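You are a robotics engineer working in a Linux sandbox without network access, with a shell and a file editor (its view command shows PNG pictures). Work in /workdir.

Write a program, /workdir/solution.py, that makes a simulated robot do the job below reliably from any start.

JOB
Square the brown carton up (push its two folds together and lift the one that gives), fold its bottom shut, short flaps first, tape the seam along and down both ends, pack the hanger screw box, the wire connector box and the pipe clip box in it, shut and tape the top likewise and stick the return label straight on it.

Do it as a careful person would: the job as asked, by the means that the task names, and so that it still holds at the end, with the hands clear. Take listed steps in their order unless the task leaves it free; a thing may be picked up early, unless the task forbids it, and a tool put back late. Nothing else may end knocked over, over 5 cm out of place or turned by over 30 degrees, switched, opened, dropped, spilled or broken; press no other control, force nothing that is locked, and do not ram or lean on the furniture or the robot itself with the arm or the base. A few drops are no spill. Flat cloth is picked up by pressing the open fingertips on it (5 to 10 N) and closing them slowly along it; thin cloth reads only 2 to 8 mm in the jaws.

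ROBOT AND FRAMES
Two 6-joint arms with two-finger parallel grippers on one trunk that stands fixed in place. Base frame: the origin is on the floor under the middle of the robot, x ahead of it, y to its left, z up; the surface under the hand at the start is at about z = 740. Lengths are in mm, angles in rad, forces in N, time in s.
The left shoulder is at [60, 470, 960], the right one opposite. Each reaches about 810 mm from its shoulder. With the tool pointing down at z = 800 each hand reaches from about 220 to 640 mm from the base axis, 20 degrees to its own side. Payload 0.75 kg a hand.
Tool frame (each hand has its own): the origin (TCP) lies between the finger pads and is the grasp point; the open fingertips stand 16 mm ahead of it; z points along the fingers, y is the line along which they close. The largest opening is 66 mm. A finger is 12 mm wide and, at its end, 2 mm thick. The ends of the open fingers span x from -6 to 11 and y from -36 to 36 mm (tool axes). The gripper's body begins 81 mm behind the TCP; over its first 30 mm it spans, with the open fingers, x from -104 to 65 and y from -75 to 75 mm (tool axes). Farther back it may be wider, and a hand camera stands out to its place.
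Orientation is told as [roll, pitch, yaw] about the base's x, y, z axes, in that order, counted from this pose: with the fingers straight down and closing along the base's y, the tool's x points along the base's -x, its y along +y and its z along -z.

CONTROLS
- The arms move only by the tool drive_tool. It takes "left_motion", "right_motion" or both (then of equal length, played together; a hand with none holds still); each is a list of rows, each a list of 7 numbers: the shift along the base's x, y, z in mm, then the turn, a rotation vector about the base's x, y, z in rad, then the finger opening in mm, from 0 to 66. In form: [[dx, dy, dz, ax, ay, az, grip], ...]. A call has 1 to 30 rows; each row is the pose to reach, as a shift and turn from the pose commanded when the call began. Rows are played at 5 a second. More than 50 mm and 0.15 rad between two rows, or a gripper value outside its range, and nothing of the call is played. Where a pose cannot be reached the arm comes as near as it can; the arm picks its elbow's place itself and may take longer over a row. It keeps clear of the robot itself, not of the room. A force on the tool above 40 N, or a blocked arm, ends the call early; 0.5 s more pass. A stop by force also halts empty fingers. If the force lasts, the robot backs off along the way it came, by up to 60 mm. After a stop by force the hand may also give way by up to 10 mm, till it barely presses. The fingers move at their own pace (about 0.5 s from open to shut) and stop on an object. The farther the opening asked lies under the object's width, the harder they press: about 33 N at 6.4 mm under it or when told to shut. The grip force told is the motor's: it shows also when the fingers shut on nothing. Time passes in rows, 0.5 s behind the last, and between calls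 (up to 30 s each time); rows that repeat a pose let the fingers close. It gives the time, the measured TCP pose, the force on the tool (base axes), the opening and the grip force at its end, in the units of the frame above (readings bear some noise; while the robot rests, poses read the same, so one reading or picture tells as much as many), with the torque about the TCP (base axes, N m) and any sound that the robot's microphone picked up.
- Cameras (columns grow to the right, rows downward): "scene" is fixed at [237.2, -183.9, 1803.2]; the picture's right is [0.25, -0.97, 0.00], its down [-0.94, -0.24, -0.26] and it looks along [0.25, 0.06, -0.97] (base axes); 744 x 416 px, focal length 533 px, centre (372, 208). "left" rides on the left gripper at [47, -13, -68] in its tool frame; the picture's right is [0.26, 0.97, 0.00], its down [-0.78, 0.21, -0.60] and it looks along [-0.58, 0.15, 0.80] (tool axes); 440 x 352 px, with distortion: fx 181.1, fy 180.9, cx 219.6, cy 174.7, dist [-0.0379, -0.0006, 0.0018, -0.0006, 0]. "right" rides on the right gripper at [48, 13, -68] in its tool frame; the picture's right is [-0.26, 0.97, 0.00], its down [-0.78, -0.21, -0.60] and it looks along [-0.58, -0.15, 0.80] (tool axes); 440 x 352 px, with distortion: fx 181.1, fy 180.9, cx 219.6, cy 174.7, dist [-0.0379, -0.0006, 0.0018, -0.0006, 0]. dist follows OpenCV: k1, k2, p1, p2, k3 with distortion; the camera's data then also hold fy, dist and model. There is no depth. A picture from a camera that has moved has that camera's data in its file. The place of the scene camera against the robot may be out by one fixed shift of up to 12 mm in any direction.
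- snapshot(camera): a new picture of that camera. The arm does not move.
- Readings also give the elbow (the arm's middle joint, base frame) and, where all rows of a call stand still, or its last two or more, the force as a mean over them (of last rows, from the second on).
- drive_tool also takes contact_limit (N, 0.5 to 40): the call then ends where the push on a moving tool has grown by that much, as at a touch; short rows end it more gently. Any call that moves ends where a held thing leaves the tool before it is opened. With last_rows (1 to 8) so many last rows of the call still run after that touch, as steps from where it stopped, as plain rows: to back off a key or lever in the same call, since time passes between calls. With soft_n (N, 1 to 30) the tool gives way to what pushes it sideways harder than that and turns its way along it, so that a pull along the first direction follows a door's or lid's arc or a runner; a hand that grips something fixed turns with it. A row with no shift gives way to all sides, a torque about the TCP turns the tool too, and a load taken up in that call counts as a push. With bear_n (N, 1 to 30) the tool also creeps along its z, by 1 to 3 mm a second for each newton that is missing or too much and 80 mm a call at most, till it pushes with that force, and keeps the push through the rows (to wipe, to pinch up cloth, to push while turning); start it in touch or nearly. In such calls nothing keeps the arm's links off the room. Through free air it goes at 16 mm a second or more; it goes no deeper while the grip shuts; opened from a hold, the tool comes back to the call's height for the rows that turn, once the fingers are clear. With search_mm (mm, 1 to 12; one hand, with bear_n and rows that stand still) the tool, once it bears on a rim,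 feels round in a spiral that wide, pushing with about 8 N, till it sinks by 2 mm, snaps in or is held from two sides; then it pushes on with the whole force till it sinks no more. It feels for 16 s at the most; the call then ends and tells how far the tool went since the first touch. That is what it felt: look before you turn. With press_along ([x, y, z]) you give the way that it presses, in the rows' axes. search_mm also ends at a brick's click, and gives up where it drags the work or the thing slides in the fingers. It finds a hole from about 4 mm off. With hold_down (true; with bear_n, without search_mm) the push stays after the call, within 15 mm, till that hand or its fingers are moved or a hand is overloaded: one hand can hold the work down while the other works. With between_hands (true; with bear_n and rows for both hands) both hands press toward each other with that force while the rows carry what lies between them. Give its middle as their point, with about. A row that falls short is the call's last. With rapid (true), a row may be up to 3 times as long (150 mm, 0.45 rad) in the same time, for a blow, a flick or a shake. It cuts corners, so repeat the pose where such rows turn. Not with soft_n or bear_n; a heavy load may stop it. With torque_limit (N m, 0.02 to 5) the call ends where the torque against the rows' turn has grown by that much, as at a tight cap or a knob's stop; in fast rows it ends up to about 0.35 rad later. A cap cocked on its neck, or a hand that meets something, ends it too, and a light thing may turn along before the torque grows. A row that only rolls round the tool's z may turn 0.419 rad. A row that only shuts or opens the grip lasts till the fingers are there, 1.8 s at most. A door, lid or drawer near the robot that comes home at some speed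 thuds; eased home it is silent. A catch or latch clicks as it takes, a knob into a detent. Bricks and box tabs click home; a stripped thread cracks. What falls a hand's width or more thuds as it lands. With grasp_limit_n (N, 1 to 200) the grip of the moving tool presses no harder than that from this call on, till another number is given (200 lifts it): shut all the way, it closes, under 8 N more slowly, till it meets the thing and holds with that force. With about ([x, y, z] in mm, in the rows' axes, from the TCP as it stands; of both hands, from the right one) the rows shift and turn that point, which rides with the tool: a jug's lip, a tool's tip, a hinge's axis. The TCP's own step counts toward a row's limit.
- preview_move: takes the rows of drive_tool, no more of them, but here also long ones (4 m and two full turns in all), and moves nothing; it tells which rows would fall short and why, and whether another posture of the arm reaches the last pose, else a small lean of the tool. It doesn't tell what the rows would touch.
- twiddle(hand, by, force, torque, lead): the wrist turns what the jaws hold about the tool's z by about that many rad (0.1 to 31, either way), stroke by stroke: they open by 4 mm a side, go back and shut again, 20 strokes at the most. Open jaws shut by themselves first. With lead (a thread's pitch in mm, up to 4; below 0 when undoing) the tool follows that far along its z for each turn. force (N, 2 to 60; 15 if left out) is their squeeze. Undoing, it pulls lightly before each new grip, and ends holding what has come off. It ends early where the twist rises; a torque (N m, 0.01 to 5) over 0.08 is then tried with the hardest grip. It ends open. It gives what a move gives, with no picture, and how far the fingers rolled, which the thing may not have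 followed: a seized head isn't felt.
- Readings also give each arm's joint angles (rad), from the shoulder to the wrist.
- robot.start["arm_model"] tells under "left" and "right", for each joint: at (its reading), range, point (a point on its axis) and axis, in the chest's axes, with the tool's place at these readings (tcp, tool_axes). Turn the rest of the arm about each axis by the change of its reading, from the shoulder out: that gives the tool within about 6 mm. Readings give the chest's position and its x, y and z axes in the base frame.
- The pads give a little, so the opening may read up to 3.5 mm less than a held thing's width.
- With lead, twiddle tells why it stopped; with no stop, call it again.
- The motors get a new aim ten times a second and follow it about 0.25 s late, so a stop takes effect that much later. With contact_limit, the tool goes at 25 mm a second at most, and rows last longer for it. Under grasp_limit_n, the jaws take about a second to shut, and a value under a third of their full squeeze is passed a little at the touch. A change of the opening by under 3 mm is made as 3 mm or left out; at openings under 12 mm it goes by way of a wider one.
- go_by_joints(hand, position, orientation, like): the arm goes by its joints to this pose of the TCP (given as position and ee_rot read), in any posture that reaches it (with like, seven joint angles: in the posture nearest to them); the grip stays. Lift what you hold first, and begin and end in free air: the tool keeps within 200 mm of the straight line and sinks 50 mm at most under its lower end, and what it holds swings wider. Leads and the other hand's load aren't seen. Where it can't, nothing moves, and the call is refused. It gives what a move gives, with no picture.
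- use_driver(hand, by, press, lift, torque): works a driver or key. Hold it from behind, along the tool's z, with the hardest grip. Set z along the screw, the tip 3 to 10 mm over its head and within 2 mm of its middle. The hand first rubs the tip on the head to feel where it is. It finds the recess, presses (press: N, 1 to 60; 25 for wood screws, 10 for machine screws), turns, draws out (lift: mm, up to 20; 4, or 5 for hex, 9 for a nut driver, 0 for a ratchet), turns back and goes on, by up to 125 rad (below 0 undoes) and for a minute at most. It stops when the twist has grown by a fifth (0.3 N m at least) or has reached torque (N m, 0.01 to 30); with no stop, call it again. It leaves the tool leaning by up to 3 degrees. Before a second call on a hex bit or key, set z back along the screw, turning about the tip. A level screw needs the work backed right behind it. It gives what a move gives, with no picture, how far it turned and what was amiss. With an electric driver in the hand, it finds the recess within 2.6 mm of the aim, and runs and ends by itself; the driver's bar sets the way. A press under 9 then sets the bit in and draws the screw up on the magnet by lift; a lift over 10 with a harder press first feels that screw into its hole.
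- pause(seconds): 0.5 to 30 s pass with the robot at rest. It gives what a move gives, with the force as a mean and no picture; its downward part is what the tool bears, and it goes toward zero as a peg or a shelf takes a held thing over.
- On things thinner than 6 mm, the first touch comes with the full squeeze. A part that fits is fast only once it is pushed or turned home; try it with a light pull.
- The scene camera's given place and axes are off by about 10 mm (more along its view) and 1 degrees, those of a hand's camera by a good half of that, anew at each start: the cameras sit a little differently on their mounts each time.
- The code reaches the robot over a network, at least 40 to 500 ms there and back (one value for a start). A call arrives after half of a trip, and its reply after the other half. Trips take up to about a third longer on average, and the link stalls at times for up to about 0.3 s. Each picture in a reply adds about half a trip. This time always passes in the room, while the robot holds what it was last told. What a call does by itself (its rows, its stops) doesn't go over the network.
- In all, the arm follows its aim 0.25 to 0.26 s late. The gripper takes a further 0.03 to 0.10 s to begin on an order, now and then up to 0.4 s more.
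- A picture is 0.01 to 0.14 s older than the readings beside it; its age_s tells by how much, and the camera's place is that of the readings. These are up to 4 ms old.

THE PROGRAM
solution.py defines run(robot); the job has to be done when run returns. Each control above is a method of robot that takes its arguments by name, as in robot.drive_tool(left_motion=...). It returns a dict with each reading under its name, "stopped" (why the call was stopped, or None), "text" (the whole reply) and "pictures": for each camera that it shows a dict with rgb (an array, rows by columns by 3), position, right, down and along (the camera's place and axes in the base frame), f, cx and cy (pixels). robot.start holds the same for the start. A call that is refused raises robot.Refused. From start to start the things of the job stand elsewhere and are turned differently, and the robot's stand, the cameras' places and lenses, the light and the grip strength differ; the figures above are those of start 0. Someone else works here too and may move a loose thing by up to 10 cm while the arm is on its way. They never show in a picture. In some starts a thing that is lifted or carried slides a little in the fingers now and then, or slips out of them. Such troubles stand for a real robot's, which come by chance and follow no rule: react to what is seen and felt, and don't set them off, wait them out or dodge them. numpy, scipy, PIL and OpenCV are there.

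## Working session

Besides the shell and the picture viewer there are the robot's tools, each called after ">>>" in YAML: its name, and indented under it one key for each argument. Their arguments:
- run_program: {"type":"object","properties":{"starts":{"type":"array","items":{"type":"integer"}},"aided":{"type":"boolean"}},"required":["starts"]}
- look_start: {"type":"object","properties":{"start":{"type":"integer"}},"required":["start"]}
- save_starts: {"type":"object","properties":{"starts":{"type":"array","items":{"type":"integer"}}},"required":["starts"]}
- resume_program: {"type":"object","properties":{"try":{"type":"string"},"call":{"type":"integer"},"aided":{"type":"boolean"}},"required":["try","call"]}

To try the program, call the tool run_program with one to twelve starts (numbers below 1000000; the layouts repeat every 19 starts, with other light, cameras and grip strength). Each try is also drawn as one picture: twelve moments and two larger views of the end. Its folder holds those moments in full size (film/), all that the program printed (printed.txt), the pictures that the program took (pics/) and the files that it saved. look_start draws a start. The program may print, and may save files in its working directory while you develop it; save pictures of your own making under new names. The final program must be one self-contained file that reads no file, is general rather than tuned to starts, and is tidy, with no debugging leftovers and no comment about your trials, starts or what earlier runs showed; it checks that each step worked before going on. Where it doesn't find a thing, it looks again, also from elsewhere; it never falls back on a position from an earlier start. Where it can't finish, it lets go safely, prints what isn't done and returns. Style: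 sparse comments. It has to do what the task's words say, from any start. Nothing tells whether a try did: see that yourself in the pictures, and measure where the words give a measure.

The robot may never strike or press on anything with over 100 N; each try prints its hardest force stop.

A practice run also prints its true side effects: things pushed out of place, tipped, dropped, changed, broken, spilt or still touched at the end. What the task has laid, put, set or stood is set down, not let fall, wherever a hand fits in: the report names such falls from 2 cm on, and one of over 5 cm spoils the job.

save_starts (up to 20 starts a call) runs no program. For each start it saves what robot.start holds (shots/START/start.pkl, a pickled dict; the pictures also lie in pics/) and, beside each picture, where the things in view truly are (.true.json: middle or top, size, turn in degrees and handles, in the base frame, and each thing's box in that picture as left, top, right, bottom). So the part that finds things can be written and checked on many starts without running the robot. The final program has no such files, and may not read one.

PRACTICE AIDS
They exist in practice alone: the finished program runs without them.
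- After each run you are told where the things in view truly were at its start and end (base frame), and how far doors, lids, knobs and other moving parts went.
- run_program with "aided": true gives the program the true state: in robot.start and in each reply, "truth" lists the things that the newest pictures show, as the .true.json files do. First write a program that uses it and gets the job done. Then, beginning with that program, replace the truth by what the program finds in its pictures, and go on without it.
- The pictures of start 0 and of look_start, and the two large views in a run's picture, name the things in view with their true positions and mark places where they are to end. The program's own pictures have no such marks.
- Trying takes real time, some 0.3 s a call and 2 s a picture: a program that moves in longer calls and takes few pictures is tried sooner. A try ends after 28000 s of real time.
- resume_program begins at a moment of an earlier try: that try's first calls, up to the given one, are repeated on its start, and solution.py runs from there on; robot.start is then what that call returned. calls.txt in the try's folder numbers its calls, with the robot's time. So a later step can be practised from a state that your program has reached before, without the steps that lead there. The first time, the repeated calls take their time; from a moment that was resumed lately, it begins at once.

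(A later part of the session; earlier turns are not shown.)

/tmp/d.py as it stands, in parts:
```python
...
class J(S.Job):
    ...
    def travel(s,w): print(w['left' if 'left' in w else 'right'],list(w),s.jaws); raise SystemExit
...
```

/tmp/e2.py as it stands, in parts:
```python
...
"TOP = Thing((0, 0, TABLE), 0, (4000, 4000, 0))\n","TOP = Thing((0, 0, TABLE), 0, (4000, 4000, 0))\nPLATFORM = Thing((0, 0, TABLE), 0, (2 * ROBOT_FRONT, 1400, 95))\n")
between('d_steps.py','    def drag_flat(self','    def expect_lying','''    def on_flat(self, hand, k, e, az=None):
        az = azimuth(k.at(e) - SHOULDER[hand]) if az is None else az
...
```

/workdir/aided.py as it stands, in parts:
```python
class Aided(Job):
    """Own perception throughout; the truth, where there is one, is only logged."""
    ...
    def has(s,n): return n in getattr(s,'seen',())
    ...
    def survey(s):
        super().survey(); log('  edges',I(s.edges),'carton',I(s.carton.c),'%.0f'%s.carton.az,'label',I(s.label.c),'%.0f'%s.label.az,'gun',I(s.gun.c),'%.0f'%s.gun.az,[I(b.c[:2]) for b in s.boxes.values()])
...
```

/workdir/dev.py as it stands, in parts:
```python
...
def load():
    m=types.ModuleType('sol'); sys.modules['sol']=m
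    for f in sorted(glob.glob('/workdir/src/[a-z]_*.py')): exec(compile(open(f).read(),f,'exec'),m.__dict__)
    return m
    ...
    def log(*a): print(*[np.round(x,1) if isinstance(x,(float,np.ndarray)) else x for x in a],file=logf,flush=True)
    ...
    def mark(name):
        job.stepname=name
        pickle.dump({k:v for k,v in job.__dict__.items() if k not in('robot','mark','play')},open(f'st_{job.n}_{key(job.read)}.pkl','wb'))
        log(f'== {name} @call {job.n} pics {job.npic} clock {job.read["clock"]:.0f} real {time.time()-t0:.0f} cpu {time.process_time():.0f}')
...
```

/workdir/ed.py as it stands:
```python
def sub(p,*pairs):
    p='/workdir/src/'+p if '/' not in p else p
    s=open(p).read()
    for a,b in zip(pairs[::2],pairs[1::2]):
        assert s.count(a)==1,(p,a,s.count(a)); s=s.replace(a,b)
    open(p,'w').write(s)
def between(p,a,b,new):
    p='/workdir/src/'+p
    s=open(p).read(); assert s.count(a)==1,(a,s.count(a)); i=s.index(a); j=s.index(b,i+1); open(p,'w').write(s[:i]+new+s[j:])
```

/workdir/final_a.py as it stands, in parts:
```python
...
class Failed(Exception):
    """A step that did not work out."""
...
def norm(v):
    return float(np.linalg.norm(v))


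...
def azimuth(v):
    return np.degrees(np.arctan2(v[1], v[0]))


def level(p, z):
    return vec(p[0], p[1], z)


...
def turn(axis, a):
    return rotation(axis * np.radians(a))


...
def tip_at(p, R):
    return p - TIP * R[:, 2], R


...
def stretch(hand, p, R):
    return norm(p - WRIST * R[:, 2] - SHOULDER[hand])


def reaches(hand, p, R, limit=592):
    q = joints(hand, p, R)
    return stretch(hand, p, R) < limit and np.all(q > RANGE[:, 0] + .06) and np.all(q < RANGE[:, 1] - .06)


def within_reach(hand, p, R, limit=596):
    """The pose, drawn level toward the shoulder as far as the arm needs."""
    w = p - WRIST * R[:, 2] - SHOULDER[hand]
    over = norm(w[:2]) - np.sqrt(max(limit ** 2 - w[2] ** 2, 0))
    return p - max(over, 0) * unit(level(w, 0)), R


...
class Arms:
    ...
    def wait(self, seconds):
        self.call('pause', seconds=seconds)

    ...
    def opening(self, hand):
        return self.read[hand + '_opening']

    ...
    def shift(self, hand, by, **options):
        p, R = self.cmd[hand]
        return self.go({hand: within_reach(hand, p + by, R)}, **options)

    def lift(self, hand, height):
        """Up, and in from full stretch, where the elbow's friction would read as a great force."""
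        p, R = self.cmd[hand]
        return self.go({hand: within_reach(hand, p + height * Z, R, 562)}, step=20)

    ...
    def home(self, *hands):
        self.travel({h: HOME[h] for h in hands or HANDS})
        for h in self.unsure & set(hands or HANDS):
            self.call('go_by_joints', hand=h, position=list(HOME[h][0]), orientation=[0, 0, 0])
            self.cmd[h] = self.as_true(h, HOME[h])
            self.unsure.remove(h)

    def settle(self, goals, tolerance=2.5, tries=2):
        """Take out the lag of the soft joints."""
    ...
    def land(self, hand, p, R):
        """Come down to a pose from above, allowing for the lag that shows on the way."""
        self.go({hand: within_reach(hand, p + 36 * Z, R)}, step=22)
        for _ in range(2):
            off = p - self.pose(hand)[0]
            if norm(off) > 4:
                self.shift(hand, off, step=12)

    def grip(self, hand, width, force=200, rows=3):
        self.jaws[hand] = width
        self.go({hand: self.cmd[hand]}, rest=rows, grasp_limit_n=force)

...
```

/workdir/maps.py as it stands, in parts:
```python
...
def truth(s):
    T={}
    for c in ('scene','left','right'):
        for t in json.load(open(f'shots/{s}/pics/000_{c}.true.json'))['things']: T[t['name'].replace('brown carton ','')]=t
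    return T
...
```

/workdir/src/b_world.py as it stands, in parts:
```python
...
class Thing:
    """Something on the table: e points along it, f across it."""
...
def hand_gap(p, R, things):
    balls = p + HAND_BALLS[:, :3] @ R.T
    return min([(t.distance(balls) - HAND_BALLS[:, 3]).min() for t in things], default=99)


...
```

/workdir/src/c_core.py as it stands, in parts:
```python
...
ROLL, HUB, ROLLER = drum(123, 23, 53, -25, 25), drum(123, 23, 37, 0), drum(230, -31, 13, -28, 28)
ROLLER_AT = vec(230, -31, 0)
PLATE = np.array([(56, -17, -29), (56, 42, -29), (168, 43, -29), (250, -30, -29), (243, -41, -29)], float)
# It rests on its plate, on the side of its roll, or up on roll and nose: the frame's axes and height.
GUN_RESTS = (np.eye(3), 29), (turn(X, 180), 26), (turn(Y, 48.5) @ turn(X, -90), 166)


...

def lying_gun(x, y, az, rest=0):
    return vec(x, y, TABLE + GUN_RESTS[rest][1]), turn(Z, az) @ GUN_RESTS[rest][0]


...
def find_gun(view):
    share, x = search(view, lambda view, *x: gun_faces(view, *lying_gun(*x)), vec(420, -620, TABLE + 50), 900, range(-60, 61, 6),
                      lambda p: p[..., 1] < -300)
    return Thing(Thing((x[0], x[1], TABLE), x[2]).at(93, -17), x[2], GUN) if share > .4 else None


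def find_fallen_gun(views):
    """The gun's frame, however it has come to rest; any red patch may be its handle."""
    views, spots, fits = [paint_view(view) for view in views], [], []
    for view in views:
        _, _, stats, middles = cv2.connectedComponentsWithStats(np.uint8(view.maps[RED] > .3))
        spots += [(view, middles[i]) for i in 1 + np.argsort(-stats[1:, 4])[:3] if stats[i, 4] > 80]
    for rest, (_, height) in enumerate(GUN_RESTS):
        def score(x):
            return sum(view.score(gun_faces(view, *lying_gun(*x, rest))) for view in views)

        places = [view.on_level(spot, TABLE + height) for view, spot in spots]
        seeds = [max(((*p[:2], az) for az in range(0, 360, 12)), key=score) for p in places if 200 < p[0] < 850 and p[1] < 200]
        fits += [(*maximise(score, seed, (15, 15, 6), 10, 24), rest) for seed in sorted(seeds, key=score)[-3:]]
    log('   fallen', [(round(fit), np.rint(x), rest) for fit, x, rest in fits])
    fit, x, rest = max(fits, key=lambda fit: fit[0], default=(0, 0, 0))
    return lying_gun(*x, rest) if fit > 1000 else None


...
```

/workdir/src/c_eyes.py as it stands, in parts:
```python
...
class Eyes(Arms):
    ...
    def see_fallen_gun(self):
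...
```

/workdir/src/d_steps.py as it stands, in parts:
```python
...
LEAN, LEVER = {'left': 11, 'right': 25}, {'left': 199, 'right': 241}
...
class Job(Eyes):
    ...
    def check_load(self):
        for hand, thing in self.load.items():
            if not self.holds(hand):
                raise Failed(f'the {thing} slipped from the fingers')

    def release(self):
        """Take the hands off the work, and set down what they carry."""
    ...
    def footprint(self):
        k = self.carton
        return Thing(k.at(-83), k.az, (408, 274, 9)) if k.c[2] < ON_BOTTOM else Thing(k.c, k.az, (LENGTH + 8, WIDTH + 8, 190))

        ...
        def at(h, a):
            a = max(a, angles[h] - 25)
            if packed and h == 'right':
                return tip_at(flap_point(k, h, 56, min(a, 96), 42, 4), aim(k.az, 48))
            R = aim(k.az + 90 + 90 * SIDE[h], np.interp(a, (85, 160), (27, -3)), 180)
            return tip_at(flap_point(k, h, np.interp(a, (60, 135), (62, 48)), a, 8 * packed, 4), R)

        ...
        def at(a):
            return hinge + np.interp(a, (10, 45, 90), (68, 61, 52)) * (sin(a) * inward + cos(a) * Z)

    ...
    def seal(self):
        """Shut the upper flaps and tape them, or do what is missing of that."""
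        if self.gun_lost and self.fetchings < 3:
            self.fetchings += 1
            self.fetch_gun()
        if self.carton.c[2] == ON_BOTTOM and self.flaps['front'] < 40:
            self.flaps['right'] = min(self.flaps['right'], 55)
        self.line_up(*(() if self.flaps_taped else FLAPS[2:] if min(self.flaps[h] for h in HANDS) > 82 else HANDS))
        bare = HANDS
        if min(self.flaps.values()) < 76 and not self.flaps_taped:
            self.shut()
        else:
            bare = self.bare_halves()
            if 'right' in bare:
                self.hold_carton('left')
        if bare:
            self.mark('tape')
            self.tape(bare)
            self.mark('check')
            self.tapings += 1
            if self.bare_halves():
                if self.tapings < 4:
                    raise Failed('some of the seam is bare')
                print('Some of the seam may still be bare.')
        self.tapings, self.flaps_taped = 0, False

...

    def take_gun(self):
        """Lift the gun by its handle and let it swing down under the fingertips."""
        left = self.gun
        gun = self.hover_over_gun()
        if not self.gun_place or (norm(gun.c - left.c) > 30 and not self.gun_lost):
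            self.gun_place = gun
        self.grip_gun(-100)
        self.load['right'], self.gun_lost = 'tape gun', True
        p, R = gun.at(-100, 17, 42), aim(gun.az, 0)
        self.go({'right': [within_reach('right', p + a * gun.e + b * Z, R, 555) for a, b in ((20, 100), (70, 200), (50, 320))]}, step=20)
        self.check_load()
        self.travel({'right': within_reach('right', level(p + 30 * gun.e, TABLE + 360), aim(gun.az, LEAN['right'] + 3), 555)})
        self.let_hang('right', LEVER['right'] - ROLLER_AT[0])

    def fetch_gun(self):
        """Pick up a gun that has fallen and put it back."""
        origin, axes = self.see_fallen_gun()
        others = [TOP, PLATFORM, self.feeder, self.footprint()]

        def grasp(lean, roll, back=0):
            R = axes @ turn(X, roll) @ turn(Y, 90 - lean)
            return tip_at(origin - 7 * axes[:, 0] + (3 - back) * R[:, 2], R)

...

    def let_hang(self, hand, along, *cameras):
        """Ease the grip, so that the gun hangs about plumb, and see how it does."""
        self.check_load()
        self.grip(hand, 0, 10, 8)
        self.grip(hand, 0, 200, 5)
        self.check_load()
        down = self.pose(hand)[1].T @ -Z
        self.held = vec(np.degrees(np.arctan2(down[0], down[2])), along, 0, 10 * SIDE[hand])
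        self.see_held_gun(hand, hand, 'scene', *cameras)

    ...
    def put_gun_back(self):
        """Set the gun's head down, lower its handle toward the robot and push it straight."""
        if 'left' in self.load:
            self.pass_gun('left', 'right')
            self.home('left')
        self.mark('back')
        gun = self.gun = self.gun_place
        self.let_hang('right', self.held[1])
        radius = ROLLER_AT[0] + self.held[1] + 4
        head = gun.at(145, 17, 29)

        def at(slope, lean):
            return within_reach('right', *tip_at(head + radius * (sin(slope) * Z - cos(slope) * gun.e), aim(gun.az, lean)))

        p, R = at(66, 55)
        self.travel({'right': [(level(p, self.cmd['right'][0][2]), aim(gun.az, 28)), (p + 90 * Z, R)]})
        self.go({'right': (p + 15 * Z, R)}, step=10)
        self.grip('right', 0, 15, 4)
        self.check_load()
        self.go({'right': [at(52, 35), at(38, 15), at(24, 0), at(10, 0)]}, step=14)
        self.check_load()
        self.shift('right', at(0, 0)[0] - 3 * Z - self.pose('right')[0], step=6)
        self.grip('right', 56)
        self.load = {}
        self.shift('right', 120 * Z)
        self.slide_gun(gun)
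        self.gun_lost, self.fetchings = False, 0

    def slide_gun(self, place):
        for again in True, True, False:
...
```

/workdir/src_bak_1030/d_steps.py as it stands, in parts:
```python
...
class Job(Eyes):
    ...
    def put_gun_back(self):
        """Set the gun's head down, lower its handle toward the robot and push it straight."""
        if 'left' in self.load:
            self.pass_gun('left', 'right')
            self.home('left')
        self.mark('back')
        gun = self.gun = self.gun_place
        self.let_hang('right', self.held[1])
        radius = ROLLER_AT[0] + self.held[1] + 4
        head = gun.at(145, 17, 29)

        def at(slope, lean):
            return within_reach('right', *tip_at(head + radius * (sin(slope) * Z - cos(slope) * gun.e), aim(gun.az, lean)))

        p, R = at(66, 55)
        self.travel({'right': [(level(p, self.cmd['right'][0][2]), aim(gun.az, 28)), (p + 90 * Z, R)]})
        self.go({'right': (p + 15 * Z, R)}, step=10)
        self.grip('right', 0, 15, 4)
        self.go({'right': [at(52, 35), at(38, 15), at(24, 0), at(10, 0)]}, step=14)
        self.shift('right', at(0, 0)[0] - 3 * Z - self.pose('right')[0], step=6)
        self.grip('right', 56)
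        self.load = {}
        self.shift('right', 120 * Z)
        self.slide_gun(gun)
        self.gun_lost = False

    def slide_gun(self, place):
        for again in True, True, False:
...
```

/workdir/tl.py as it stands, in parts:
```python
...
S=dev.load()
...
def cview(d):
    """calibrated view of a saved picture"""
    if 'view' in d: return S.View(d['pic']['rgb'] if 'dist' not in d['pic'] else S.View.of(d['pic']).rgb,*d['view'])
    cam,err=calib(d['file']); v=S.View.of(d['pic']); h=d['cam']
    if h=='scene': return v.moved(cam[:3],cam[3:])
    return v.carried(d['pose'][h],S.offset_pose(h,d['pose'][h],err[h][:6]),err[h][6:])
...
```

View /workdir/v/a.png

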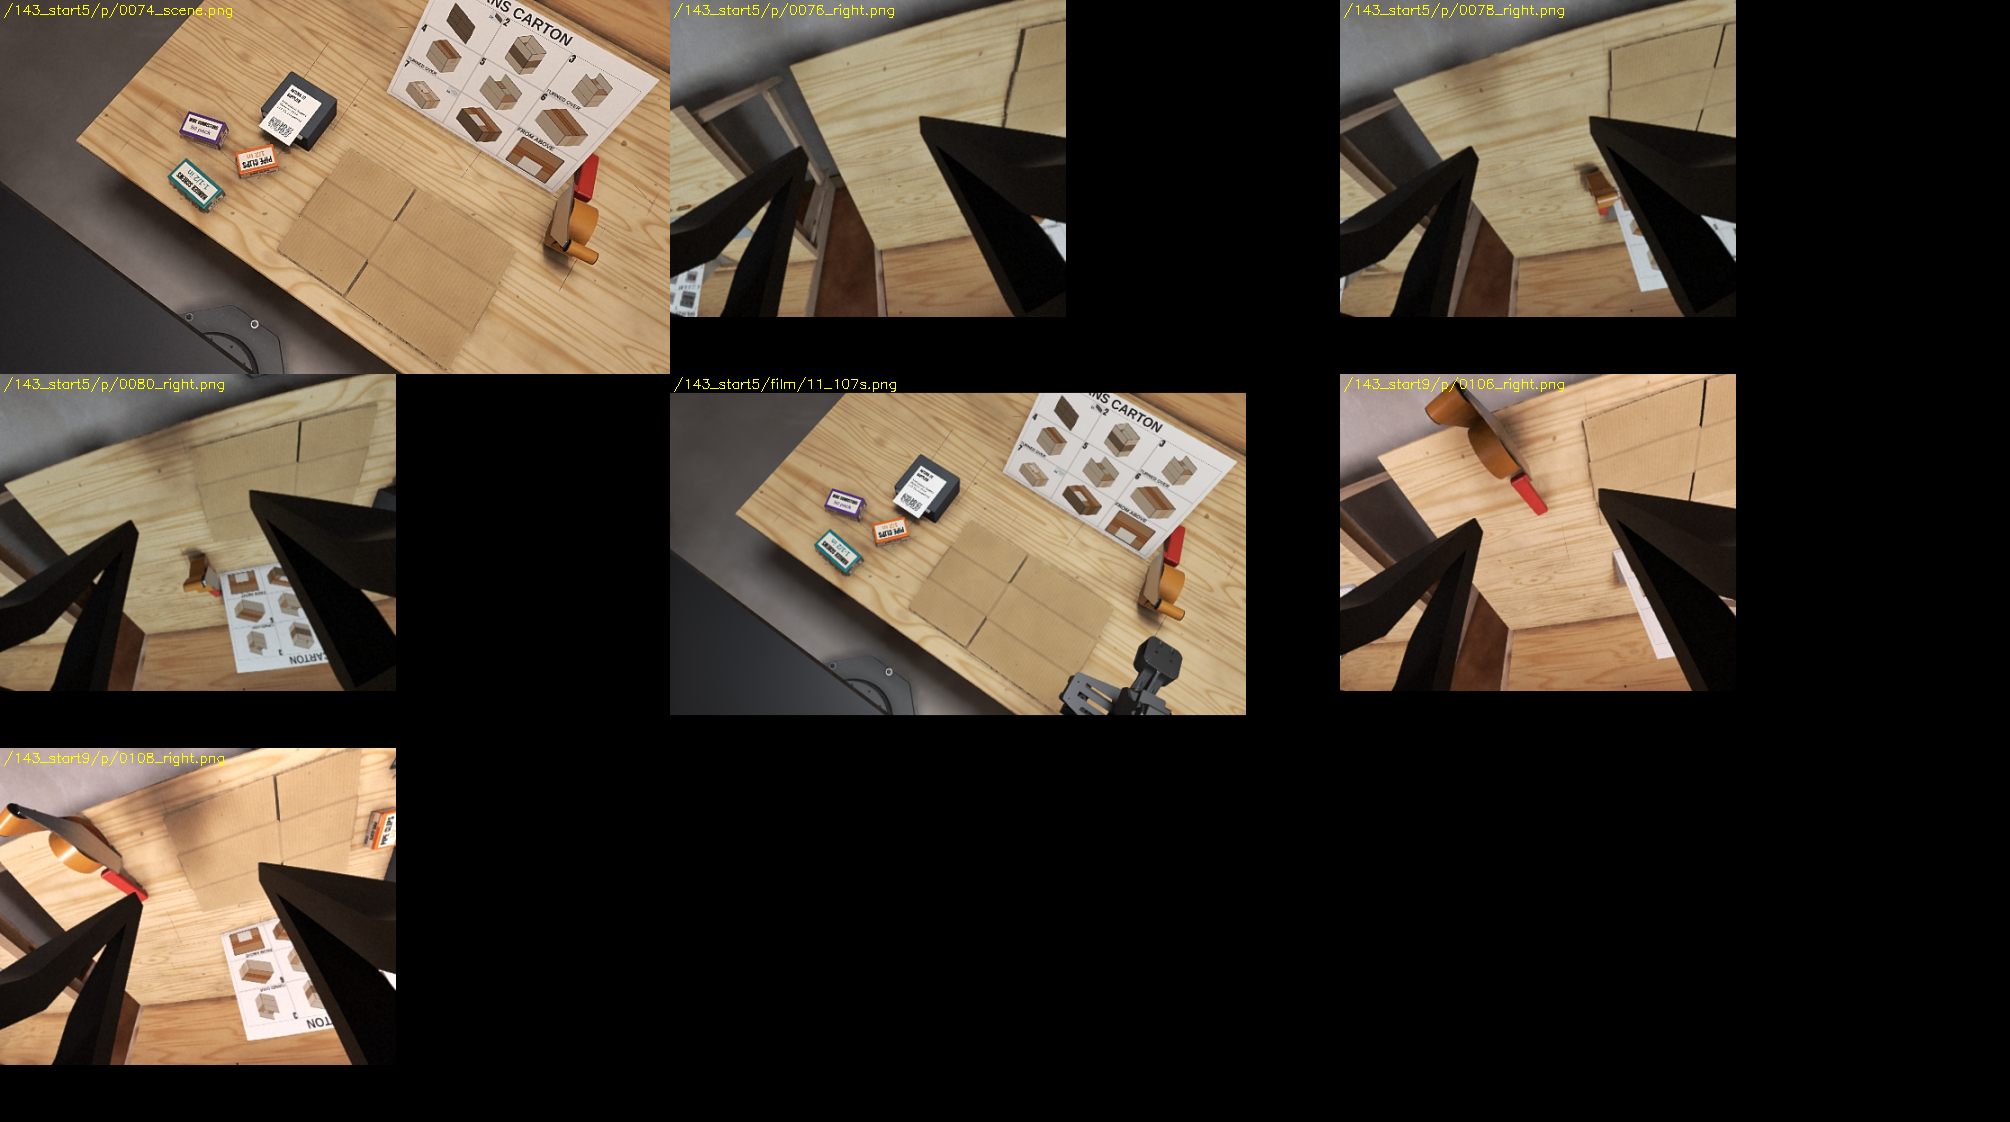

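```bash
cd /workdir; cat > /tmp/e1.py <<'E'
from ed import *
sub('src/c_core.py',"""# It rests on its plate, on the side of its roll, or up on roll and nose: the frame's axes and height.
GUN_RESTS = (np.eye(3), 29), (turn(X, 180), 26), (turn(Y, 48.5) @ turn(X, -90), 166)
""","""# It can rest on either side, on its roll with the nose down or up, or on its roller: the frame's axes and height.
GUN_RESTS = ((np.eye(3), 29), (turn(X, 180), 26), (turn(Y, 48.5) @ turn(X, -90), 166), (turn(Y, -20.6) @ turn(X, -90), 32),
             (turn(Y, -6.4) @ turn(X, 90), 18))
""","""    return Thing(Thing((x[0], x[1], TABLE), x[2]).at(93, -17), x[2], GUN) if share > .4 else None
""","""    return gun_thing(*lying_gun(*x)) if share > .4 else None
""","""def lying_gun(x, y, az, rest=0):""","""def gun_thing(origin, axes):
    return Thing(level(origin + axes @ vec(93, 17, 0), TABLE), azimuth(axes[:, 0]), GUN)


def lying_gun(x, y, az, rest=0):""","""    log('   fallen', [(round(fit), np.rint(x), rest) for fit, x, rest in fits])
""","""    log('   fallen', [(round(fit), I(x), rest) for fit, x, rest in sorted(fits, key=lambda fit: -fit[0])[::3]])
""")
between('src/d_steps.py',"    def fetch_gun(self):","    def let_hang(self",'''    def come_to(self, p, R):
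        """Bring the right hand down to a pose from as high up as it can be held so."""
        high = (within_reach('right', level(p, z), R, 570) for z in (1080, 1020, 960))
        self.travel({'right': [next((pose for pose in high if reaches('right', *pose)), (p, R)), (p, R)]})
        self.settle({'right': (p, R)}, 4)

    def topple_gun(self, origin, axes):
        """Push a gun that stands on edge over, toward the room that there is."""
        roll = level(origin + axes @ ROLL.mean(0), TABLE + 88)
        way = max(axes[:, 2], -axes[:, 2], key=lambda way: way @ (vec(440, -580, 0) - roll))
        for tilt in range(0, 70, 10):
            p, R = tip_at(roll - 62 * way, aim(azimuth(roll - SHOULDER['right']), tilt))
            if reaches('right', p, R, 575):
                break
        self.jaws['right'] = 0
        self.come_to(*within_reach('right', p + 70 * Z, R))
        self.land('right', p, R)
        self.shift('right', 115 * way, step=10)
        self.lift('right', 140)

    def pick_up_gun(self, origin, axes):
        others = [TOP, PLATFORM, self.feeder, self.footprint()]

        def grasp(lean, roll, back=0):
            R = axes @ turn(X, roll) @ turn(Y, 90 - lean)
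            return tip_at(origin - 7 * axes[:, 0] + (3 - back) * R[:, 2], R)

        def awkward(way):
            (p, R), before = grasp(*way), grasp(*way, 80)
            return (abs(way[1]) + 20 * R[2, 2] + 20 * max(0, 5 - hand_gap(p + 15 * Z, R, others)) + max(0, stretch('right', p, R) - 560)
                    + 300 * (not (reaches('right', p, R, 600) and reaches('right', *before, 606))))

        way = min(itertools.product(range(-130, 131, 10), range(-36, 37, 6)), key=awkward)
        log('   fetch', way, awkward(way))
        if awkward(way) > 150:
            raise Failed('the tape gun is out of reach')
        p, R = grasp(*way)
        self.come_to(*grasp(*way, 80))
        for back in 25, 0, 0:
            self.shift('right', grasp(*way, back)[0] - self.pose('right')[0], step=12)
        self.grip('right', 0)
        if not 15 < self.opening('right') < 27:
            self.grip('right', 66)
            raise Failed('the fingers missed the tape gun')
        self.raise_gun(p, R, level(axes[:, 0], 0))
        self.travel({'right': (vec(380, -560, TABLE + 460), aim(self.gun_place.az, LEAN['right'] + 3))})
        self.held[1] = LEVER['right'] - ROLLER_AT[0]

    def fetch_gun(self):
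        """Bring a gun that has fallen back to its place."""
        frame = self.see_fallen_gun()
        if abs(frame[1][2, 1]) > .8:
            self.topple_gun(*frame)
            frame = self.see_fallen_gun()
        self.gun = gun_thing(*frame)
        if frame[1][2, 2] > .9 and norm(self.gun.c - self.gun_place.c) < 100 and abs(self.gun.az - self.gun_place.az) < 40:
            self.slide_gun(self.gun_place)
        else:
            self.pick_up_gun(*frame)
            self.put_gun_back()
        self.gun_lost, self.fetchings = False, 0
        self.home()

''')
sub('src/d_steps.py',"""        self.load['right'], self.gun_lost = 'tape gun', True
        p, R = gun.at(-100, 17, 42), aim(gun.az, 0)
        self.go({'right': [within_reach('right', p + a * gun.e + b * Z, R, 555) for a, b in ((20, 100), (70, 200), (50, 320))]}, step=20)
        self.check_load()
""","""        p = gun.at(-100, 17, 42)
        self.raise_gun(p, aim(gun.az, 0), gun.e)
""","""    def take_gun(self):
        \"\"\"Lift the gun by its handle and let it swing down under the fingertips.\"\"\"
""","""    def raise_gun(self, p, R, ahead):
        \"\"\"Lift the gun by its handle and let it swing down under the fingertips.\"\"\"
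        self.load['right'], self.gun_lost = 'tape gun', True
        self.go({'right': [within_reach('right', p + a * ahead + b * Z, R, 555) for a, b in ((20, 100), (70, 200), (50, 320))]}, step=20)
        self.check_load()

    def take_gun(self):
""","        self.gun_lost, self.fetchings = False, 0\n\n    def slide_gun","        self.gun_lost = False\n\n    def slide_gun",
"if self.gun_lost and self.fetchings < 3:","if self.gun_lost and self.fetchings < 4:")
E
PYTHONPATH=.:$PYTHONPATH python3 /tmp/e1.py; sed -n '/^def between/,$p' ed.py; grep -n "def let_hang" src/d_steps.py; cat > cfg.py <<'E'
exec(open('/workdir/aided.py').read())
def main(s):
    s.watch=0
    s.survey(); rnd=np.random.default_rng(int(abs(s.gun.c[1])*10))
    for i in range(4):
        s.mark(f'drop {i}')
        try:
            s.take_gun()
            while True:
                pose=(vec(rnd.uniform(380,540),rnd.uniform(-680,-540),TABLE+rnd.uniform(290,380)),aim(rnd.uniform(-20,60),rnd.uniform(15,45))@turn(X,rnd.uniform(-10,10)))
                if reaches('right',*pose,570): break
            s.travel({'right':pose})
            s.grip('right',66); s.wait(1.5); s.load={}
            s.shift('right',40*Z)
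        except Failed as e: log('Trouble in test',e)
        for j in range(4):
            try:
                s.release(); s.fetch_gun(); log('FETCHED'); break
            except Exception as e: log('Trouble',e,'' if isinstance(e,Failed) else __import__('traceback').format_exc()[-600:])
        else: return
orig=Aided.see_fallen_gun
def sfg(s):
    try: o,A=orig(s)
    finally: t=s.truth['red tape gun']; log('   truth',t['handles'],t['centre'],s.has('red tape gun'))
    log('   found',o,o+A@vec(93,17,0)); return o,A
Aided.see_fallen_gun=sfg
E
python3 -c "
import dev; S=dev.load(); print('ok')"
```

```text
def between(p,a,b,new):
    p='/workdir/src/'+p
    s=open(p).read(); assert s.count(a)==1,(a,s.count(a)); i=s.index(a); j=s.index(b,i+1); open(p,'w').write(s[:i]+new+s[j:])
815:    def let_hang(self, hand, along, *cameras):
okTraceback (most recent call last):
  File "/tmp/e1.py", line 16, in <module>
    between('src/d_steps.py',"    def fetch_gun(self):","    def let_hang(self",'''    def come_to(self, p, R):
    ~~~~~~~^^^^^^^^^^^^^^^^^^^^^^^^^^^^^^^^^^^^^^^^^^^^^^^^^^^^^^^^^^^^^^^^^^^^^^^^^^^^^^^^^^^^^^^^^^^^^^^^^^^^
            """Bring the right hand down to a pose from as high up as it can be held so."""
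            ^^^^^^^^^^^^^^^^^^^^^^^^^^^^^^^^^^^^^^^^^^^^^^^^^^^^^^^^^^^^^^^^^^^^^^^^^^^^^^^
    ...<60 lines>...
    
    
    ''')
    ^^^^
  File "/workdir/ed.py", line 9, in between
    s=open(p).read(); assert s.count(a)==1,(a,s.count(a)); i=s.index(a); j=s.index(b,i+1); open(p,'w').write(s[:i]+new+s[j:])
      ~~~~^^^
FileNotFoundError: [Errno 2] No such file or directory: '/workdir/src/src/d_steps.py'
```

```bash
cd /workdir; python3 - <<'E'
s=open('/tmp/e1.py').read()
s="from ed import *\n"+s[s.index("between('src/d_steps.py'"):].replace("between('src/d_steps.py'","between('d_steps.py'")
open('/tmp/e2.py','w').write(s)
E
PYTHONPATH=.:$PYTHONPATH python3 /tmp/e2.py; grep -n "def topple_gun\|def raise_gun\|def fetch_gun\|def gun_thing" src/*.py; python3 -c "
import dev; S=dev.load(); print('ok')"; cat > /tmp/tf.py <<'E'
from tl import *
S.I=lambda v:'('+','.join('%.0f'%x for x in v)+')'; S.log=print
for run in '143_start9','143_start5':
    fs=sorted(glob.glob(f'runs/{run}/p/*.pkl'))[-4:]
    t=time.time(); print(S.find_fallen_gun([cview(load(f)) for f in fs]),time.time()-t)
print(S.find_fallen_gun([cview(load('142_start116/'+n)) for n in ('0598','0589','0591','0593')]))
E
PYTHONPATH=.:$PYTHONPATH python3 /tmp/tf.py
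```

```text
src/c_core.py:278:def gun_thing(origin, axes):
src/d_steps.py:766:    def raise_gun(self, p, R, ahead):
src/d_steps.py:789:    def topple_gun(self, origin, axes):
src/d_steps.py:831:    def fetch_gun(self):
ok
   fallen [(6970, '(475,-668,195)', 3), (3111, '(472,-671,193)', 4), (486, '(473,-673,205)', 1), (-933, '(1203,-247,233)', 2), (-4434, '(476,-667,13)', 0)]
(array([ 474.5, -667.8,  772. ]), array([[-0.9, -0.3,  0.3],
       [-0.2, -0.1, -1. ],
       [ 0.4, -0.9,  0. ]])) 3.100602149963379
   fallen [(-541, '(813,-459,218)', 2)]
None 0.7177364826202393
   fallen [(1768, '(567,-725,274)', 2), (-683, '(1111,-1296,329)', 0), (-877, '(1604,-1080,283)', 4), (-2126, '(781,-723,233)', 3)]
(array([ 567.2, -724.6,  906. ]), array([[ 0. , -0. ,  1. ],
       [-0.7,  0.7,  0.1],
       [-0.7, -0.7,  0. ]]))
```

>>> run_program:
  starts: [0,1,3,5,9,10]
  aided: true

```text
start 0: the program ran to its end; ended at 317 s after 145 calls; force stops 0; side effects: rt gun is still touched; picture: runs/144_start0/film.png
truly, at the start (base frame, mm): hanger screw box middle [381.0, 138.0, 760.0], turned -74.0 degrees; brown carton inside top [468.0, -283.0, 828.0], turned -90.0 degrees; wire connector box middle [427.0, -35.0, 760.0], turned -73.0 degrees; pipe clip box middle [330.0, -58.0, 758.0], turned -64.0 degrees; return label middle [630.0, -71.0, 815.0], turned -107.0 degrees; brown carton front bottom flap middle [419.0, -283.0, 742.0], turned to 0.0 degrees (shut 90.0, open 0.0); brown carton left bottom flap middle [423.0, -248.0, 749.0], turned to 0.0 degrees (shut 90.0, open 0.0); brown carton left wall middle [513.0, -248.0, 749.0], turned to 2.0 degrees (shut 90.0, open 0.0); brown carton back bottom flap middle [419.0, -453.0, 752.0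], turned to 0.0 degrees (shut 90.0, open 0.0); brown carton back wall middle [513.0, -453.0, 752.0], turned to 178.0 degrees (shut 90.0, open 0.0); brown carton left top flap middle [603.0, -248.0, 749.0], turned to 0.0 degrees (shut 90.0, open 0.0); brown carton front top flap middle [607.0, -283.0, 742.0], turned to 0.0 degrees (shut 90.0, open 0.0); brown carton back top flap middle [606.0, -453.0, 752.0], turned to 0.0 degrees (shut 90.0, open 0.0); label feeder middle [655.0, -78.0, 777.0], turned -107.0 degrees
truly, at the end (base frame, mm): hanger screw box middle [381.0, 138.0, 760.0], turned -74.0 degrees; brown carton inside top [484.0, -262.0, 833.0], turned -91.0 degrees; wire connector box middle [427.0, -35.0, 760.0], turned -73.0 degrees; pipe clip box middle [330.0, -58.0, 758.0], turned -64.0 degrees; return label middle [630.0, -70.0, 815.0], turned -107.0 degrees; red tape gun middle [328.0, -482.0, 767.0], turned 37.0 degrees; brown carton back bottom flap middle [432.0, -429.0, 750.0], turned to 0.4 degrees (shut 90.0, open 0.0); brown carton back wall middle [526.0, -430.0, 750.0], turned to 178.0 degrees (shut 90.0, open 0.0); brown carton front bottom flap middle [434.0, -259.0, 746.0], turned to 0.0 degrees (shut 90.0, open 0.0); brown carton left bottom flap middle [439.0, -224.0, 754.0], turned to 0.2 degrees (shut 90.0, open 0.0); brown carton back top flap middle [620.0, -431.0, 750.0], turned to 0.3 degrees (shut 90.0, open 0.0); brown carton left wall middle [529.0, -225.0, 754.0], turned to 2.0 degrees (shut 90.0, open 0.0)
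truly, parts that move: brown carton front bottom flap turns from 90 (shut) to 0 (open) degrees: 0 at the start, 0 to 0.1 on the way, 0 at the end; brown carton left bottom flap turns from 90 (shut) to 0 (open) degrees: 0 at the start, 0 to 0.3 on the way, 0.2 at the end; brown carton left wall turns from 90 (shut) to 0 (open) degrees: 2 at the start, 2 to 2 on the way, 2 at the end; brown carton back bottom flap turns from 90 (shut) to 0 (open) degrees: 0 at the start, 0 to 0.5 on the way, 0.4 at the end; brown carton back wall turns from 90 (shut) to 0 (open) degrees: 178 at the start, 178 to 178 on the way, 178 at the end; brown carton left top flap turns from 90 (shut) to 0 (open) degrees: 0 at the start, 0 to 0.3 on the way, 0.3 at the end; brown carton front top flap turns from 90 (shut) to 0 (open) degrees: 0 at the start, -0.1 to 0.1 on the way, 0 at the end; brown carton back top flap turns from 90 (shut) to 0 (open) degrees: 0 at the start, 0 to 0.3 on the way, 0.3 at the end

start 1: the program ran to its end; ended at 299 s after 173 calls; force stops 0; side effects: rt gun on the floor; picture: runs/144_start1/film.png
truly, at the start (base frame, mm): hanger screw box middle [340.0, 88.0, 760.0], turned 122.0 degrees; brown carton inside top [413.0, -145.0, 828.0], turned -105.0 degrees; wire connector box middle [513.0, 234.0, 760.0], turned -6.0 degrees; pipe clip box middle [499.0, 110.0, 758.0], turned -128.0 degrees; return label middle [615.0, 89.0, 815.0], turned -76.0 degrees; brown carton front bottom flap middle [365.0, -132.0, 742.0], turned to 0.0 degrees (shut 90.0, open 0.0); brown carton left bottom flap middle [378.0, -99.0, 749.0], turned to 0.0 degrees (shut 90.0, open 0.0); brown carton back bottom flap middle [322.0, -296.0, 752.0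], turned to 0.0 degrees (shut 90.0, open 0.0); brown carton left wall middle [465.0, -122.0, 749.0], turned to 2.0 degrees (shut 90.0, open 0.0); brown carton back wall middle [413.0, -320.0, 752.0], turned to 178.0 degrees (shut 90.0, open 0.0); label feeder middle [640.0, 95.0, 777.0], turned -76.0 degrees; brown carton left top flap middle [552.0, -145.0, 749.0], turned to 0.0 degrees (shut 90.0, open 0.0); brown carton front top flap middle [547.0, -180.0, 742.0], turned to 0.0 degrees (shut 90.0, open 0.0); brown carton back top flap middle [504.0, -344.0, 752.0], turned to 0.0 degrees (shut 90.0, open 0.0)
truly, at the end (base frame, mm): brown carton middle [457.0, -151.0, 742.0], turned -106.0 degrees; hanger screw box middle [340.0, 88.0, 760.0], turned 122.0 degrees; brown carton inside top [415.0, -139.0, 829.0], turned -106.0 degrees; wire connector box middle [513.0, 234.0, 760.0], turned -6.0 degrees; pipe clip box middle [499.0, 110.0, 758.0], turned -128.0 degrees; return label middle [615.0, 89.0, 815.0], turned -76.0 degrees; brown carton back wall middle [412.0, -314.0, 752.0], turned to 178.0 degrees (shut 90.0, open 0.0); brown carton back bottom flap middle [321.0, -289.0, 751.0], turned to 0.3 degrees (shut 90.0, open 0.0); brown carton back top flap middle [502.0, -340.0, 751.0], turned to 0.4 degrees (shut 90.0, open 0.0)
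truly, parts that move: brown carton front bottom flap turns from 90 (shut) to 0 (open) degrees: 0 at the start, 0 to 0 on the way, -0 at the end; brown carton left bottom flap turns from 90 (shut) to 0 (open) degrees: 0 at the start, 0 to 0.3 on the way, 0.3 at the end; brown carton back bottom flap turns from 90 (shut) to 0 (open) degrees: 0 at the start, 0 to 0.3 on the way, 0.3 at the end; brown carton left wall turns from 90 (shut) to 0 (open) degrees: 2 at the start, 2 to 2 on the way, 2 at the end; brown carton back wall turns from 90 (shut) to 0 (open) degrees: 178 at the start, 178 to 178 on the way, 178 at the end; brown carton left top flap turns from 90 (shut) to 0 (open) degrees: 0 at the start, 0 to 0.3 on the way, 0.3 at the end; brown carton front top flap turns from 90 (shut) to 0 (open) degrees: 0 at the start, 0 to 0 on the way, 0 at the end; brown carton back top flap turns from 90 (shut) to 0 (open) degrees: 0 at the start, 0 to 0.4 on the way, 0.4 at the end

start 3: the program ran to its end; ended at 888 s after 433 calls; force stops 0; side effects: none; picture: runs/144_start3/film.png
truly, at the start (base frame, mm): hanger screw box middle [370.0, 111.0, 760.0], turned -33.0 degrees; brown carton inside top [516.0, -328.0, 828.0], turned -84.0 degrees; wire connector box middle [438.0, -18.0, 760.0], turned 97.0 degrees; pipe clip box middle [412.0, -131.0, 758.0], turned -9.0 degrees; return label middle [615.0, -61.0, 815.0], turned -94.0 degrees; brown carton left bottom flap middle [467.0, -297.0, 749.0], turned to 0.0 degrees (shut 90.0, open 0.0); brown carton front bottom flap middle [467.0, -333.0, 742.0], turned to 0.0 degrees (shut 90.0, open 0.0); brown carton back bottom flap middle [484.0, -502.0, 752.0], turned to 0.0 degrees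 (shut 90.0, open 0.0); brown carton left wall middle [557.0, -288.0, 749.0], turned to 2.0 degrees (shut 90.0, open 0.0); label feeder middle [641.0, -63.0, 777.0], turned -94.0 degrees; brown carton back wall middle [578.0, -492.0, 752.0], turned to 178.0 degrees (shut 90.0, open 0.0); brown carton left top flap middle [646.0, -279.0, 749.0], turned to 0.0 degrees (shut 90.0, open 0.0); brown carton front top flap middle [654.0, -314.0, 742.0], turned to 0.0 degrees (shut 90.0, open 0.0); brown carton back top flap middle [671.0, -483.0, 752.0], turned to 0.0 degrees (shut 90.0, open 0.0)
truly, at the end (base frame, mm): brown carton middle [625.0, -317.0, 742.0], turned -79.0 degrees; hanger screw box middle [370.0, 111.0, 760.0], turned -33.0 degrees; brown carton inside top [581.0, -325.0, 828.0], turned -79.0 degrees; wire connector box middle [438.0, -18.0, 760.0], turned 97.0 degrees; pipe clip box middle [412.0, -131.0, 758.0], turned -9.0 degrees; return label middle [615.0, -61.0, 815.0], turned -94.0 degrees; red tape gun middle [351.0, -613.0, 782.0], turned -13.0 degrees; brown carton back bottom flap middle [564.0, -501.0, 751.0], turned to 0.4 degrees (shut 90.0, open 0.0); brown carton front bottom flap middle [533.0, -334.0, 742.0], turned to 0.1 degrees (shut 90.0, open 0.0); brown carton left bottom flap middle [530.0, -299.0, 749.0], turned to -0.5 degrees (shut 90.0, open 0.0); brown carton back wall middle [656.0, -484.0, 752.0], turned to 178.0 degrees (shut 90.0, open 0.0); brown carton left wall middle [618.0, -282.0, 749.0], turned to 2.0 degrees (shut 90.0, open 0.0)
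truly, parts that move: brown carton left bottom flap turns from 90 (shut) to 0 (open) degrees: 0 at the start, -0.5 to 0 on the way, -0.5 at the end; brown carton front bottom flap turns from 90 (shut) to 0 (open) degrees: 0 at the start, 0 to 0.2 on the way, 0.1 at the end; brown carton back bottom flap turns from 90 (shut) to 0 (open) degrees: 0 at the start, -0.1 to 0.6 on the way, 0.4 at the end; brown carton left wall turns from 90 (shut) to 0 (open) degrees: 2 at the start, 2 to 2 on the way, 2 at the end; brown carton back wall turns from 90 (shut) to 0 (open) degrees: 178 at the start, 178 to 178 on the way, 178 at the end; brown carton left top flap turns from 90 (shut) to 0 (open) degrees: 0 at the start, -0.3 to 0 on the way, -0.2 at the end; brown carton front top flap turns from 90 (shut) to 0 (open) degrees: 0 at the start, 0 to 0.5 on the way, 0.4 at the end; brown carton back top flap turns from 90 (shut) to 0 (open) degrees: 0 at the start, -0.7 to 0 on the way, -0.6 at the end

start 5: the program ran to its end; ended at 117 s after 92 calls; force stops 0; side effects: rt gun on the floor; picture: runs/144_start5/film.png
truly, at the start (base frame, mm): hanger screw box middle [398.0, 162.0, 760.0], turned 84.0 degrees; brown carton inside top [475.0, -165.0, 828.0], turned -90.0 degrees; wire connector box middle [503.0, 227.0, 760.0], turned -74.0 degrees; pipe clip box middle [512.0, 92.0, 758.0], turned 139.0 degrees; return label middle [620.0, 80.0, 815.0], turned -90.0 degrees; brown carton left bottom flap middle [430.0, -130.0, 749.0], turned to 0.0 degrees (shut 90.0, open 0.0); brown carton front bottom flap middle [426.0, -165.0, 742.0], turned to 0.0 degrees (shut 90.0, open 0.0); brown carton left wall middle [520.0, -130.0, 749.0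], turned to 2.0 degrees (shut 90.0, open 0.0); brown carton back bottom flap middle [426.0, -335.0, 752.0], turned to 0.0 degrees (shut 90.0, open 0.0); brown carton back wall middle [520.0, -335.0, 752.0], turned to 178.0 degrees (shut 90.0, open 0.0); brown carton left top flap middle [610.0, -130.0, 749.0], turned to 0.0 degrees (shut 90.0, open 0.0); brown carton front top flap middle [614.0, -165.0, 742.0], turned to 0.0 degrees (shut 90.0, open 0.0); label feeder middle [646.0, 80.0, 777.0], turned -90.0 degrees; brown carton back top flap middle [614.0, -335.0, 752.0], turned to 0.0 degrees (shut 90.0, open 0.0)
truly, at the end (base frame, mm): brown carton middle [520.0, -165.0, 742.0], turned -90.0 degrees; hanger screw box middle [398.0, 162.0, 760.0], turned 84.0 degrees; brown carton inside top [475.0, -165.0, 828.0], turned -90.0 degrees; wire connector box middle [503.0, 227.0, 760.0], turned -74.0 degrees; pipe clip box middle [512.0, 92.0, 758.0], turned 139.0 degrees; return label middle [620.0, 80.0, 815.0], turned -90.0 degrees; brown carton back bottom flap middle [426.0, -335.0, 752.0], turned to 0.0 degrees (shut 90.0, open 0.0); brown carton back wall middle [520.0, -335.0, 752.0], turned to 178.0 degrees (shut 90.0, open 0.0); brown carton back top flap middle [614.0, -335.0, 752.0], turned to 0.0 degrees (shut 90.0, open 0.0); brown carton front bottom flap middle [426.0, -165.0, 742.0], turned to 0.0 degrees (shut 90.0, open 0.0)
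truly, parts that move: brown carton left bottom flap turns from 90 (shut) to 0 (open) degrees: 0 at the start, 0 to 0 on the way, 0 at the end; brown carton front bottom flap turns from 90 (shut) to 0 (open) degrees: 0 at the start, 0 to 0 on the way, 0 at the end; brown carton left wall turns from 90 (shut) to 0 (open) degrees: 2 at the start, 2 to 2 on the way, 2 at the end; brown carton back bottom flap turns from 90 (shut) to 0 (open) degrees: 0 at the start, 0 to 0 on the way, 0 at the end; brown carton back wall turns from 90 (shut) to 0 (open) degrees: 178 at the start, 178 to 178 on the way, 178 at the end; brown carton left top flap turns from 90 (shut) to 0 (open) degrees: 0 at the start, 0 to 0 on the way, 0 at the end; brown carton front top flap turns from 90 (shut) to 0 (open) degrees: 0 at the start, 0 to 0 on the way, 0 at the end; brown carton back top flap turns from 90 (shut) to 0 (open) degrees: 0 at the start, 0 to 0 on the way, 0 at the end

start 9: the program ran to its end; ended at 433 s after 248 calls; force stops 0; side effects: rt gun on the floor; picture: runs/144_start9/film.png
truly, at the start (base frame, mm): hanger screw box middle [366.0, 9.0, 760.0], turned 63.0 degrees; brown carton inside top [416.0, -232.0, 828.0], turned -86.0 degrees; wire connector box middle [389.0, 156.0, 760.0], turned 180.0 degrees; pipe clip box middle [484.0, -45.0, 758.0], turned -179.0 degrees; return label middle [559.0, 75.0, 815.0], turned -88.0 degrees; brown carton back bottom flap middle [379.0, -405.0, 752.0], turned to 0.0 degrees (shut 90.0, open 0.0); brown carton front bottom flap middle [366.0, -235.0, 742.0], turned to 0.0 degrees (shut 90.0, open 0.0); brown carton back wall middle [473.0, -398.0, 752.0], turned to 178.0 degrees (shut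 90.0, open 0.0); brown carton left bottom flap middle [368.0, -200.0, 749.0], turned to 0.0 degrees (shut 90.0, open 0.0); brown carton left wall middle [457.0, -193.0, 749.0], turned to 2.0 degrees (shut 90.0, open 0.0); brown carton back top flap middle [566.0, -391.0, 752.0], turned to 0.0 degrees (shut 90.0, open 0.0); brown carton front top flap middle [554.0, -221.0, 742.0], turned to 0.0 degrees (shut 90.0, open 0.0); brown carton left top flap middle [547.0, -187.0, 749.0], turned to 0.0 degrees (shut 90.0, open 0.0); label feeder middle [585.0, 76.0, 777.0], turned -88.0 degrees
truly, at the end (base frame, mm): brown carton middle [497.0, -200.0, 742.0], turned -103.0 degrees; hanger screw box middle [366.0, 9.0, 760.0], turned 63.0 degrees; brown carton inside top [453.0, -190.0, 828.0], turned -103.0 degrees; wire connector box middle [389.0, 156.0, 760.0], turned 180.0 degrees; pipe clip box middle [484.0, -44.0, 758.0], turned 179.0 degrees; return label middle [559.0, 75.0, 815.0], turned -88.0 degrees; brown carton back bottom flap middle [368.0, -345.0, 751.0], turned to 0.4 degrees (shut 90.0, open 0.0); brown carton back wall middle [459.0, -366.0, 752.0], turned to 178.0 degrees (shut 90.0, open 0.0); brown carton back top flap middle [551.0, -386.0, 752.0], turned to 0.0 degrees (shut 90.0, open 0.0); brown carton front bottom flap middle [405.0, -179.0, 742.0], turned to 0.2 degrees (shut 90.0, open 0.0)
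truly, parts that move: brown carton back bottom flap turns from 90 (shut) to 0 (open) degrees: 0 at the start, 0 to 0.4 on the way, 0.4 at the end; brown carton front bottom flap turns from 90 (shut) to 0 (open) degrees: 0 at the start, 0 to 0.2 on the way, 0.2 at the end; brown carton back wall turns from 90 (shut) to 0 (open) degrees: 178 at the start, 178 to 178 on the way, 178 at the end; brown carton left bottom flap turns from 90 (shut) to 0 (open) degrees: 0 at the start, 0 to 0.3 on the way, 0.2 at the end; brown carton left wall turns from 90 (shut) to 0 (open) degrees: 2 at the start, 2 to 2 on the way, 2 at the end; brown carton back top flap turns from 90 (shut) to 0 (open) degrees: 0 at the start, 0 to 0.1 on the way, 0 at the end; brown carton front top flap turns from 90 (shut) to 0 (open) degrees: 0 at the start, -0.1 to 0 on the way, -0.1 at the end; brown carton left top flap turns from 90 (shut) to 0 (open) degrees: 0 at the start, 0 to 0.1 on the way, 0.1 at the end

start 10: the program ran to its end; ended at 155 s after 95 calls; force stops 0; side effects: rt gun on the floor; picture: runs/144_start10/film.png
truly, at the start (base frame, mm): hanger screw box middle [381.0, 8.0, 760.0], turned 58.0 degrees; brown carton inside top [511.0, -248.0, 828.0], turned -95.0 degrees; wire connector box middle [390.0, 151.0, 760.0], turned 118.0 degrees; pipe clip box middle [364.0, -146.0, 758.0], turned -3.0 degrees; return label middle [576.0, 27.0, 815.0], turned -110.0 degrees; brown carton back bottom flap middle [448.0, -414.0, 752.0], turned to 0.0 degrees (shut 90.0, open 0.0); brown carton back wall middle [542.0, -421.0, 752.0], turned to 178.0 degrees (shut 90.0, open 0.0); brown carton front bottom flap middle [462.0, -244.0, 742.0],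 turned to 0.0 degrees (shut 90.0, open 0.0); brown carton left bottom flap middle [469.0, -210.0, 749.0], turned to 0.0 degrees (shut 90.0, open 0.0); brown carton left wall middle [559.0, -217.0, 749.0], turned to 2.0 degrees (shut 90.0, open 0.0); brown carton back top flap middle [635.0, -429.0, 752.0], turned to 0.0 degrees (shut 90.0, open 0.0); label feeder middle [600.0, 18.0, 777.0], turned -110.0 degrees; brown carton front top flap middle [649.0, -260.0, 742.0], turned to 0.0 degrees (shut 90.0, open 0.0); brown carton left top flap middle [648.0, -224.0, 749.0], turned to 0.0 degrees (shut 90.0, open 0.0); red tape gun middle [512.0, -641.0, 769.0], turned 27.0 degrees; leaflet middle [859.0, -377.0, 873.0], turned -109.0 degrees
truly, at the end (base frame, mm): hanger screw box middle [381.0, 8.0, 760.0], turned 58.0 degrees; brown carton inside top [515.0, -241.0, 828.0], turned -94.0 degrees; wire connector box middle [390.0, 151.0, 760.0], turned 118.0 degrees; pipe clip box middle [364.0, -146.0, 758.0], turned -3.0 degrees; return label middle [576.0, 27.0, 815.0], turned -110.0 degrees; brown carton back bottom flap middle [456.0, -408.0, 751.0], turned to 0.4 degrees (shut 90.0, open 0.0); brown carton back wall middle [549.0, -413.0, 752.0], turned to 178.0 degrees (shut 90.0, open 0.0); brown carton front bottom flap middle [466.0, -238.0, 742.0], turned to 0.0 degrees (shut 90.0, open 0.0); brown carton left bottom flap middle [472.0, -203.0, 748.0], turned to 0.3 degrees (shut 90.0, open 0.0); brown carton back top flap middle [643.0, -419.0, 752.0], turned to -0.3 degrees (shut 90.0, open 0.0)
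truly, parts that move: brown carton back bottom flap turns from 90 (shut) to 0 (open) degrees: 0 at the start, 0 to 0.4 on the way, 0.4 at the end; brown carton back wall turns from 90 (shut) to 0 (open) degrees: 178 at the start, 178 to 178 on the way, 178 at the end; brown carton front bottom flap turns from 90 (shut) to 0 (open) degrees: 0 at the start, 0 to 0 on the way, 0 at the end; brown carton left bottom flap turns from 90 (shut) to 0 (open) degrees: 0 at the start, 0 to 0.3 on the way, 0.3 at the end; brown carton left wall turns from 90 (shut) to 0 (open) degrees: 2 at the start, 2 to 2 on the way, 2 at the end; brown carton back top flap turns from 90 (shut) to 0 (open) degrees: 0 at the start, -0.3 to 0 on the way, -0.3 at the end; brown carton front top flap turns from 90 (shut) to 0 (open) degrees: 0 at the start, 0 to 0 on the way, 0 at the end; brown carton left top flap turns from 90 (shut) to 0 (open) degrees: 0 at the start, 0 to 0 on the way, 0 at the end
```

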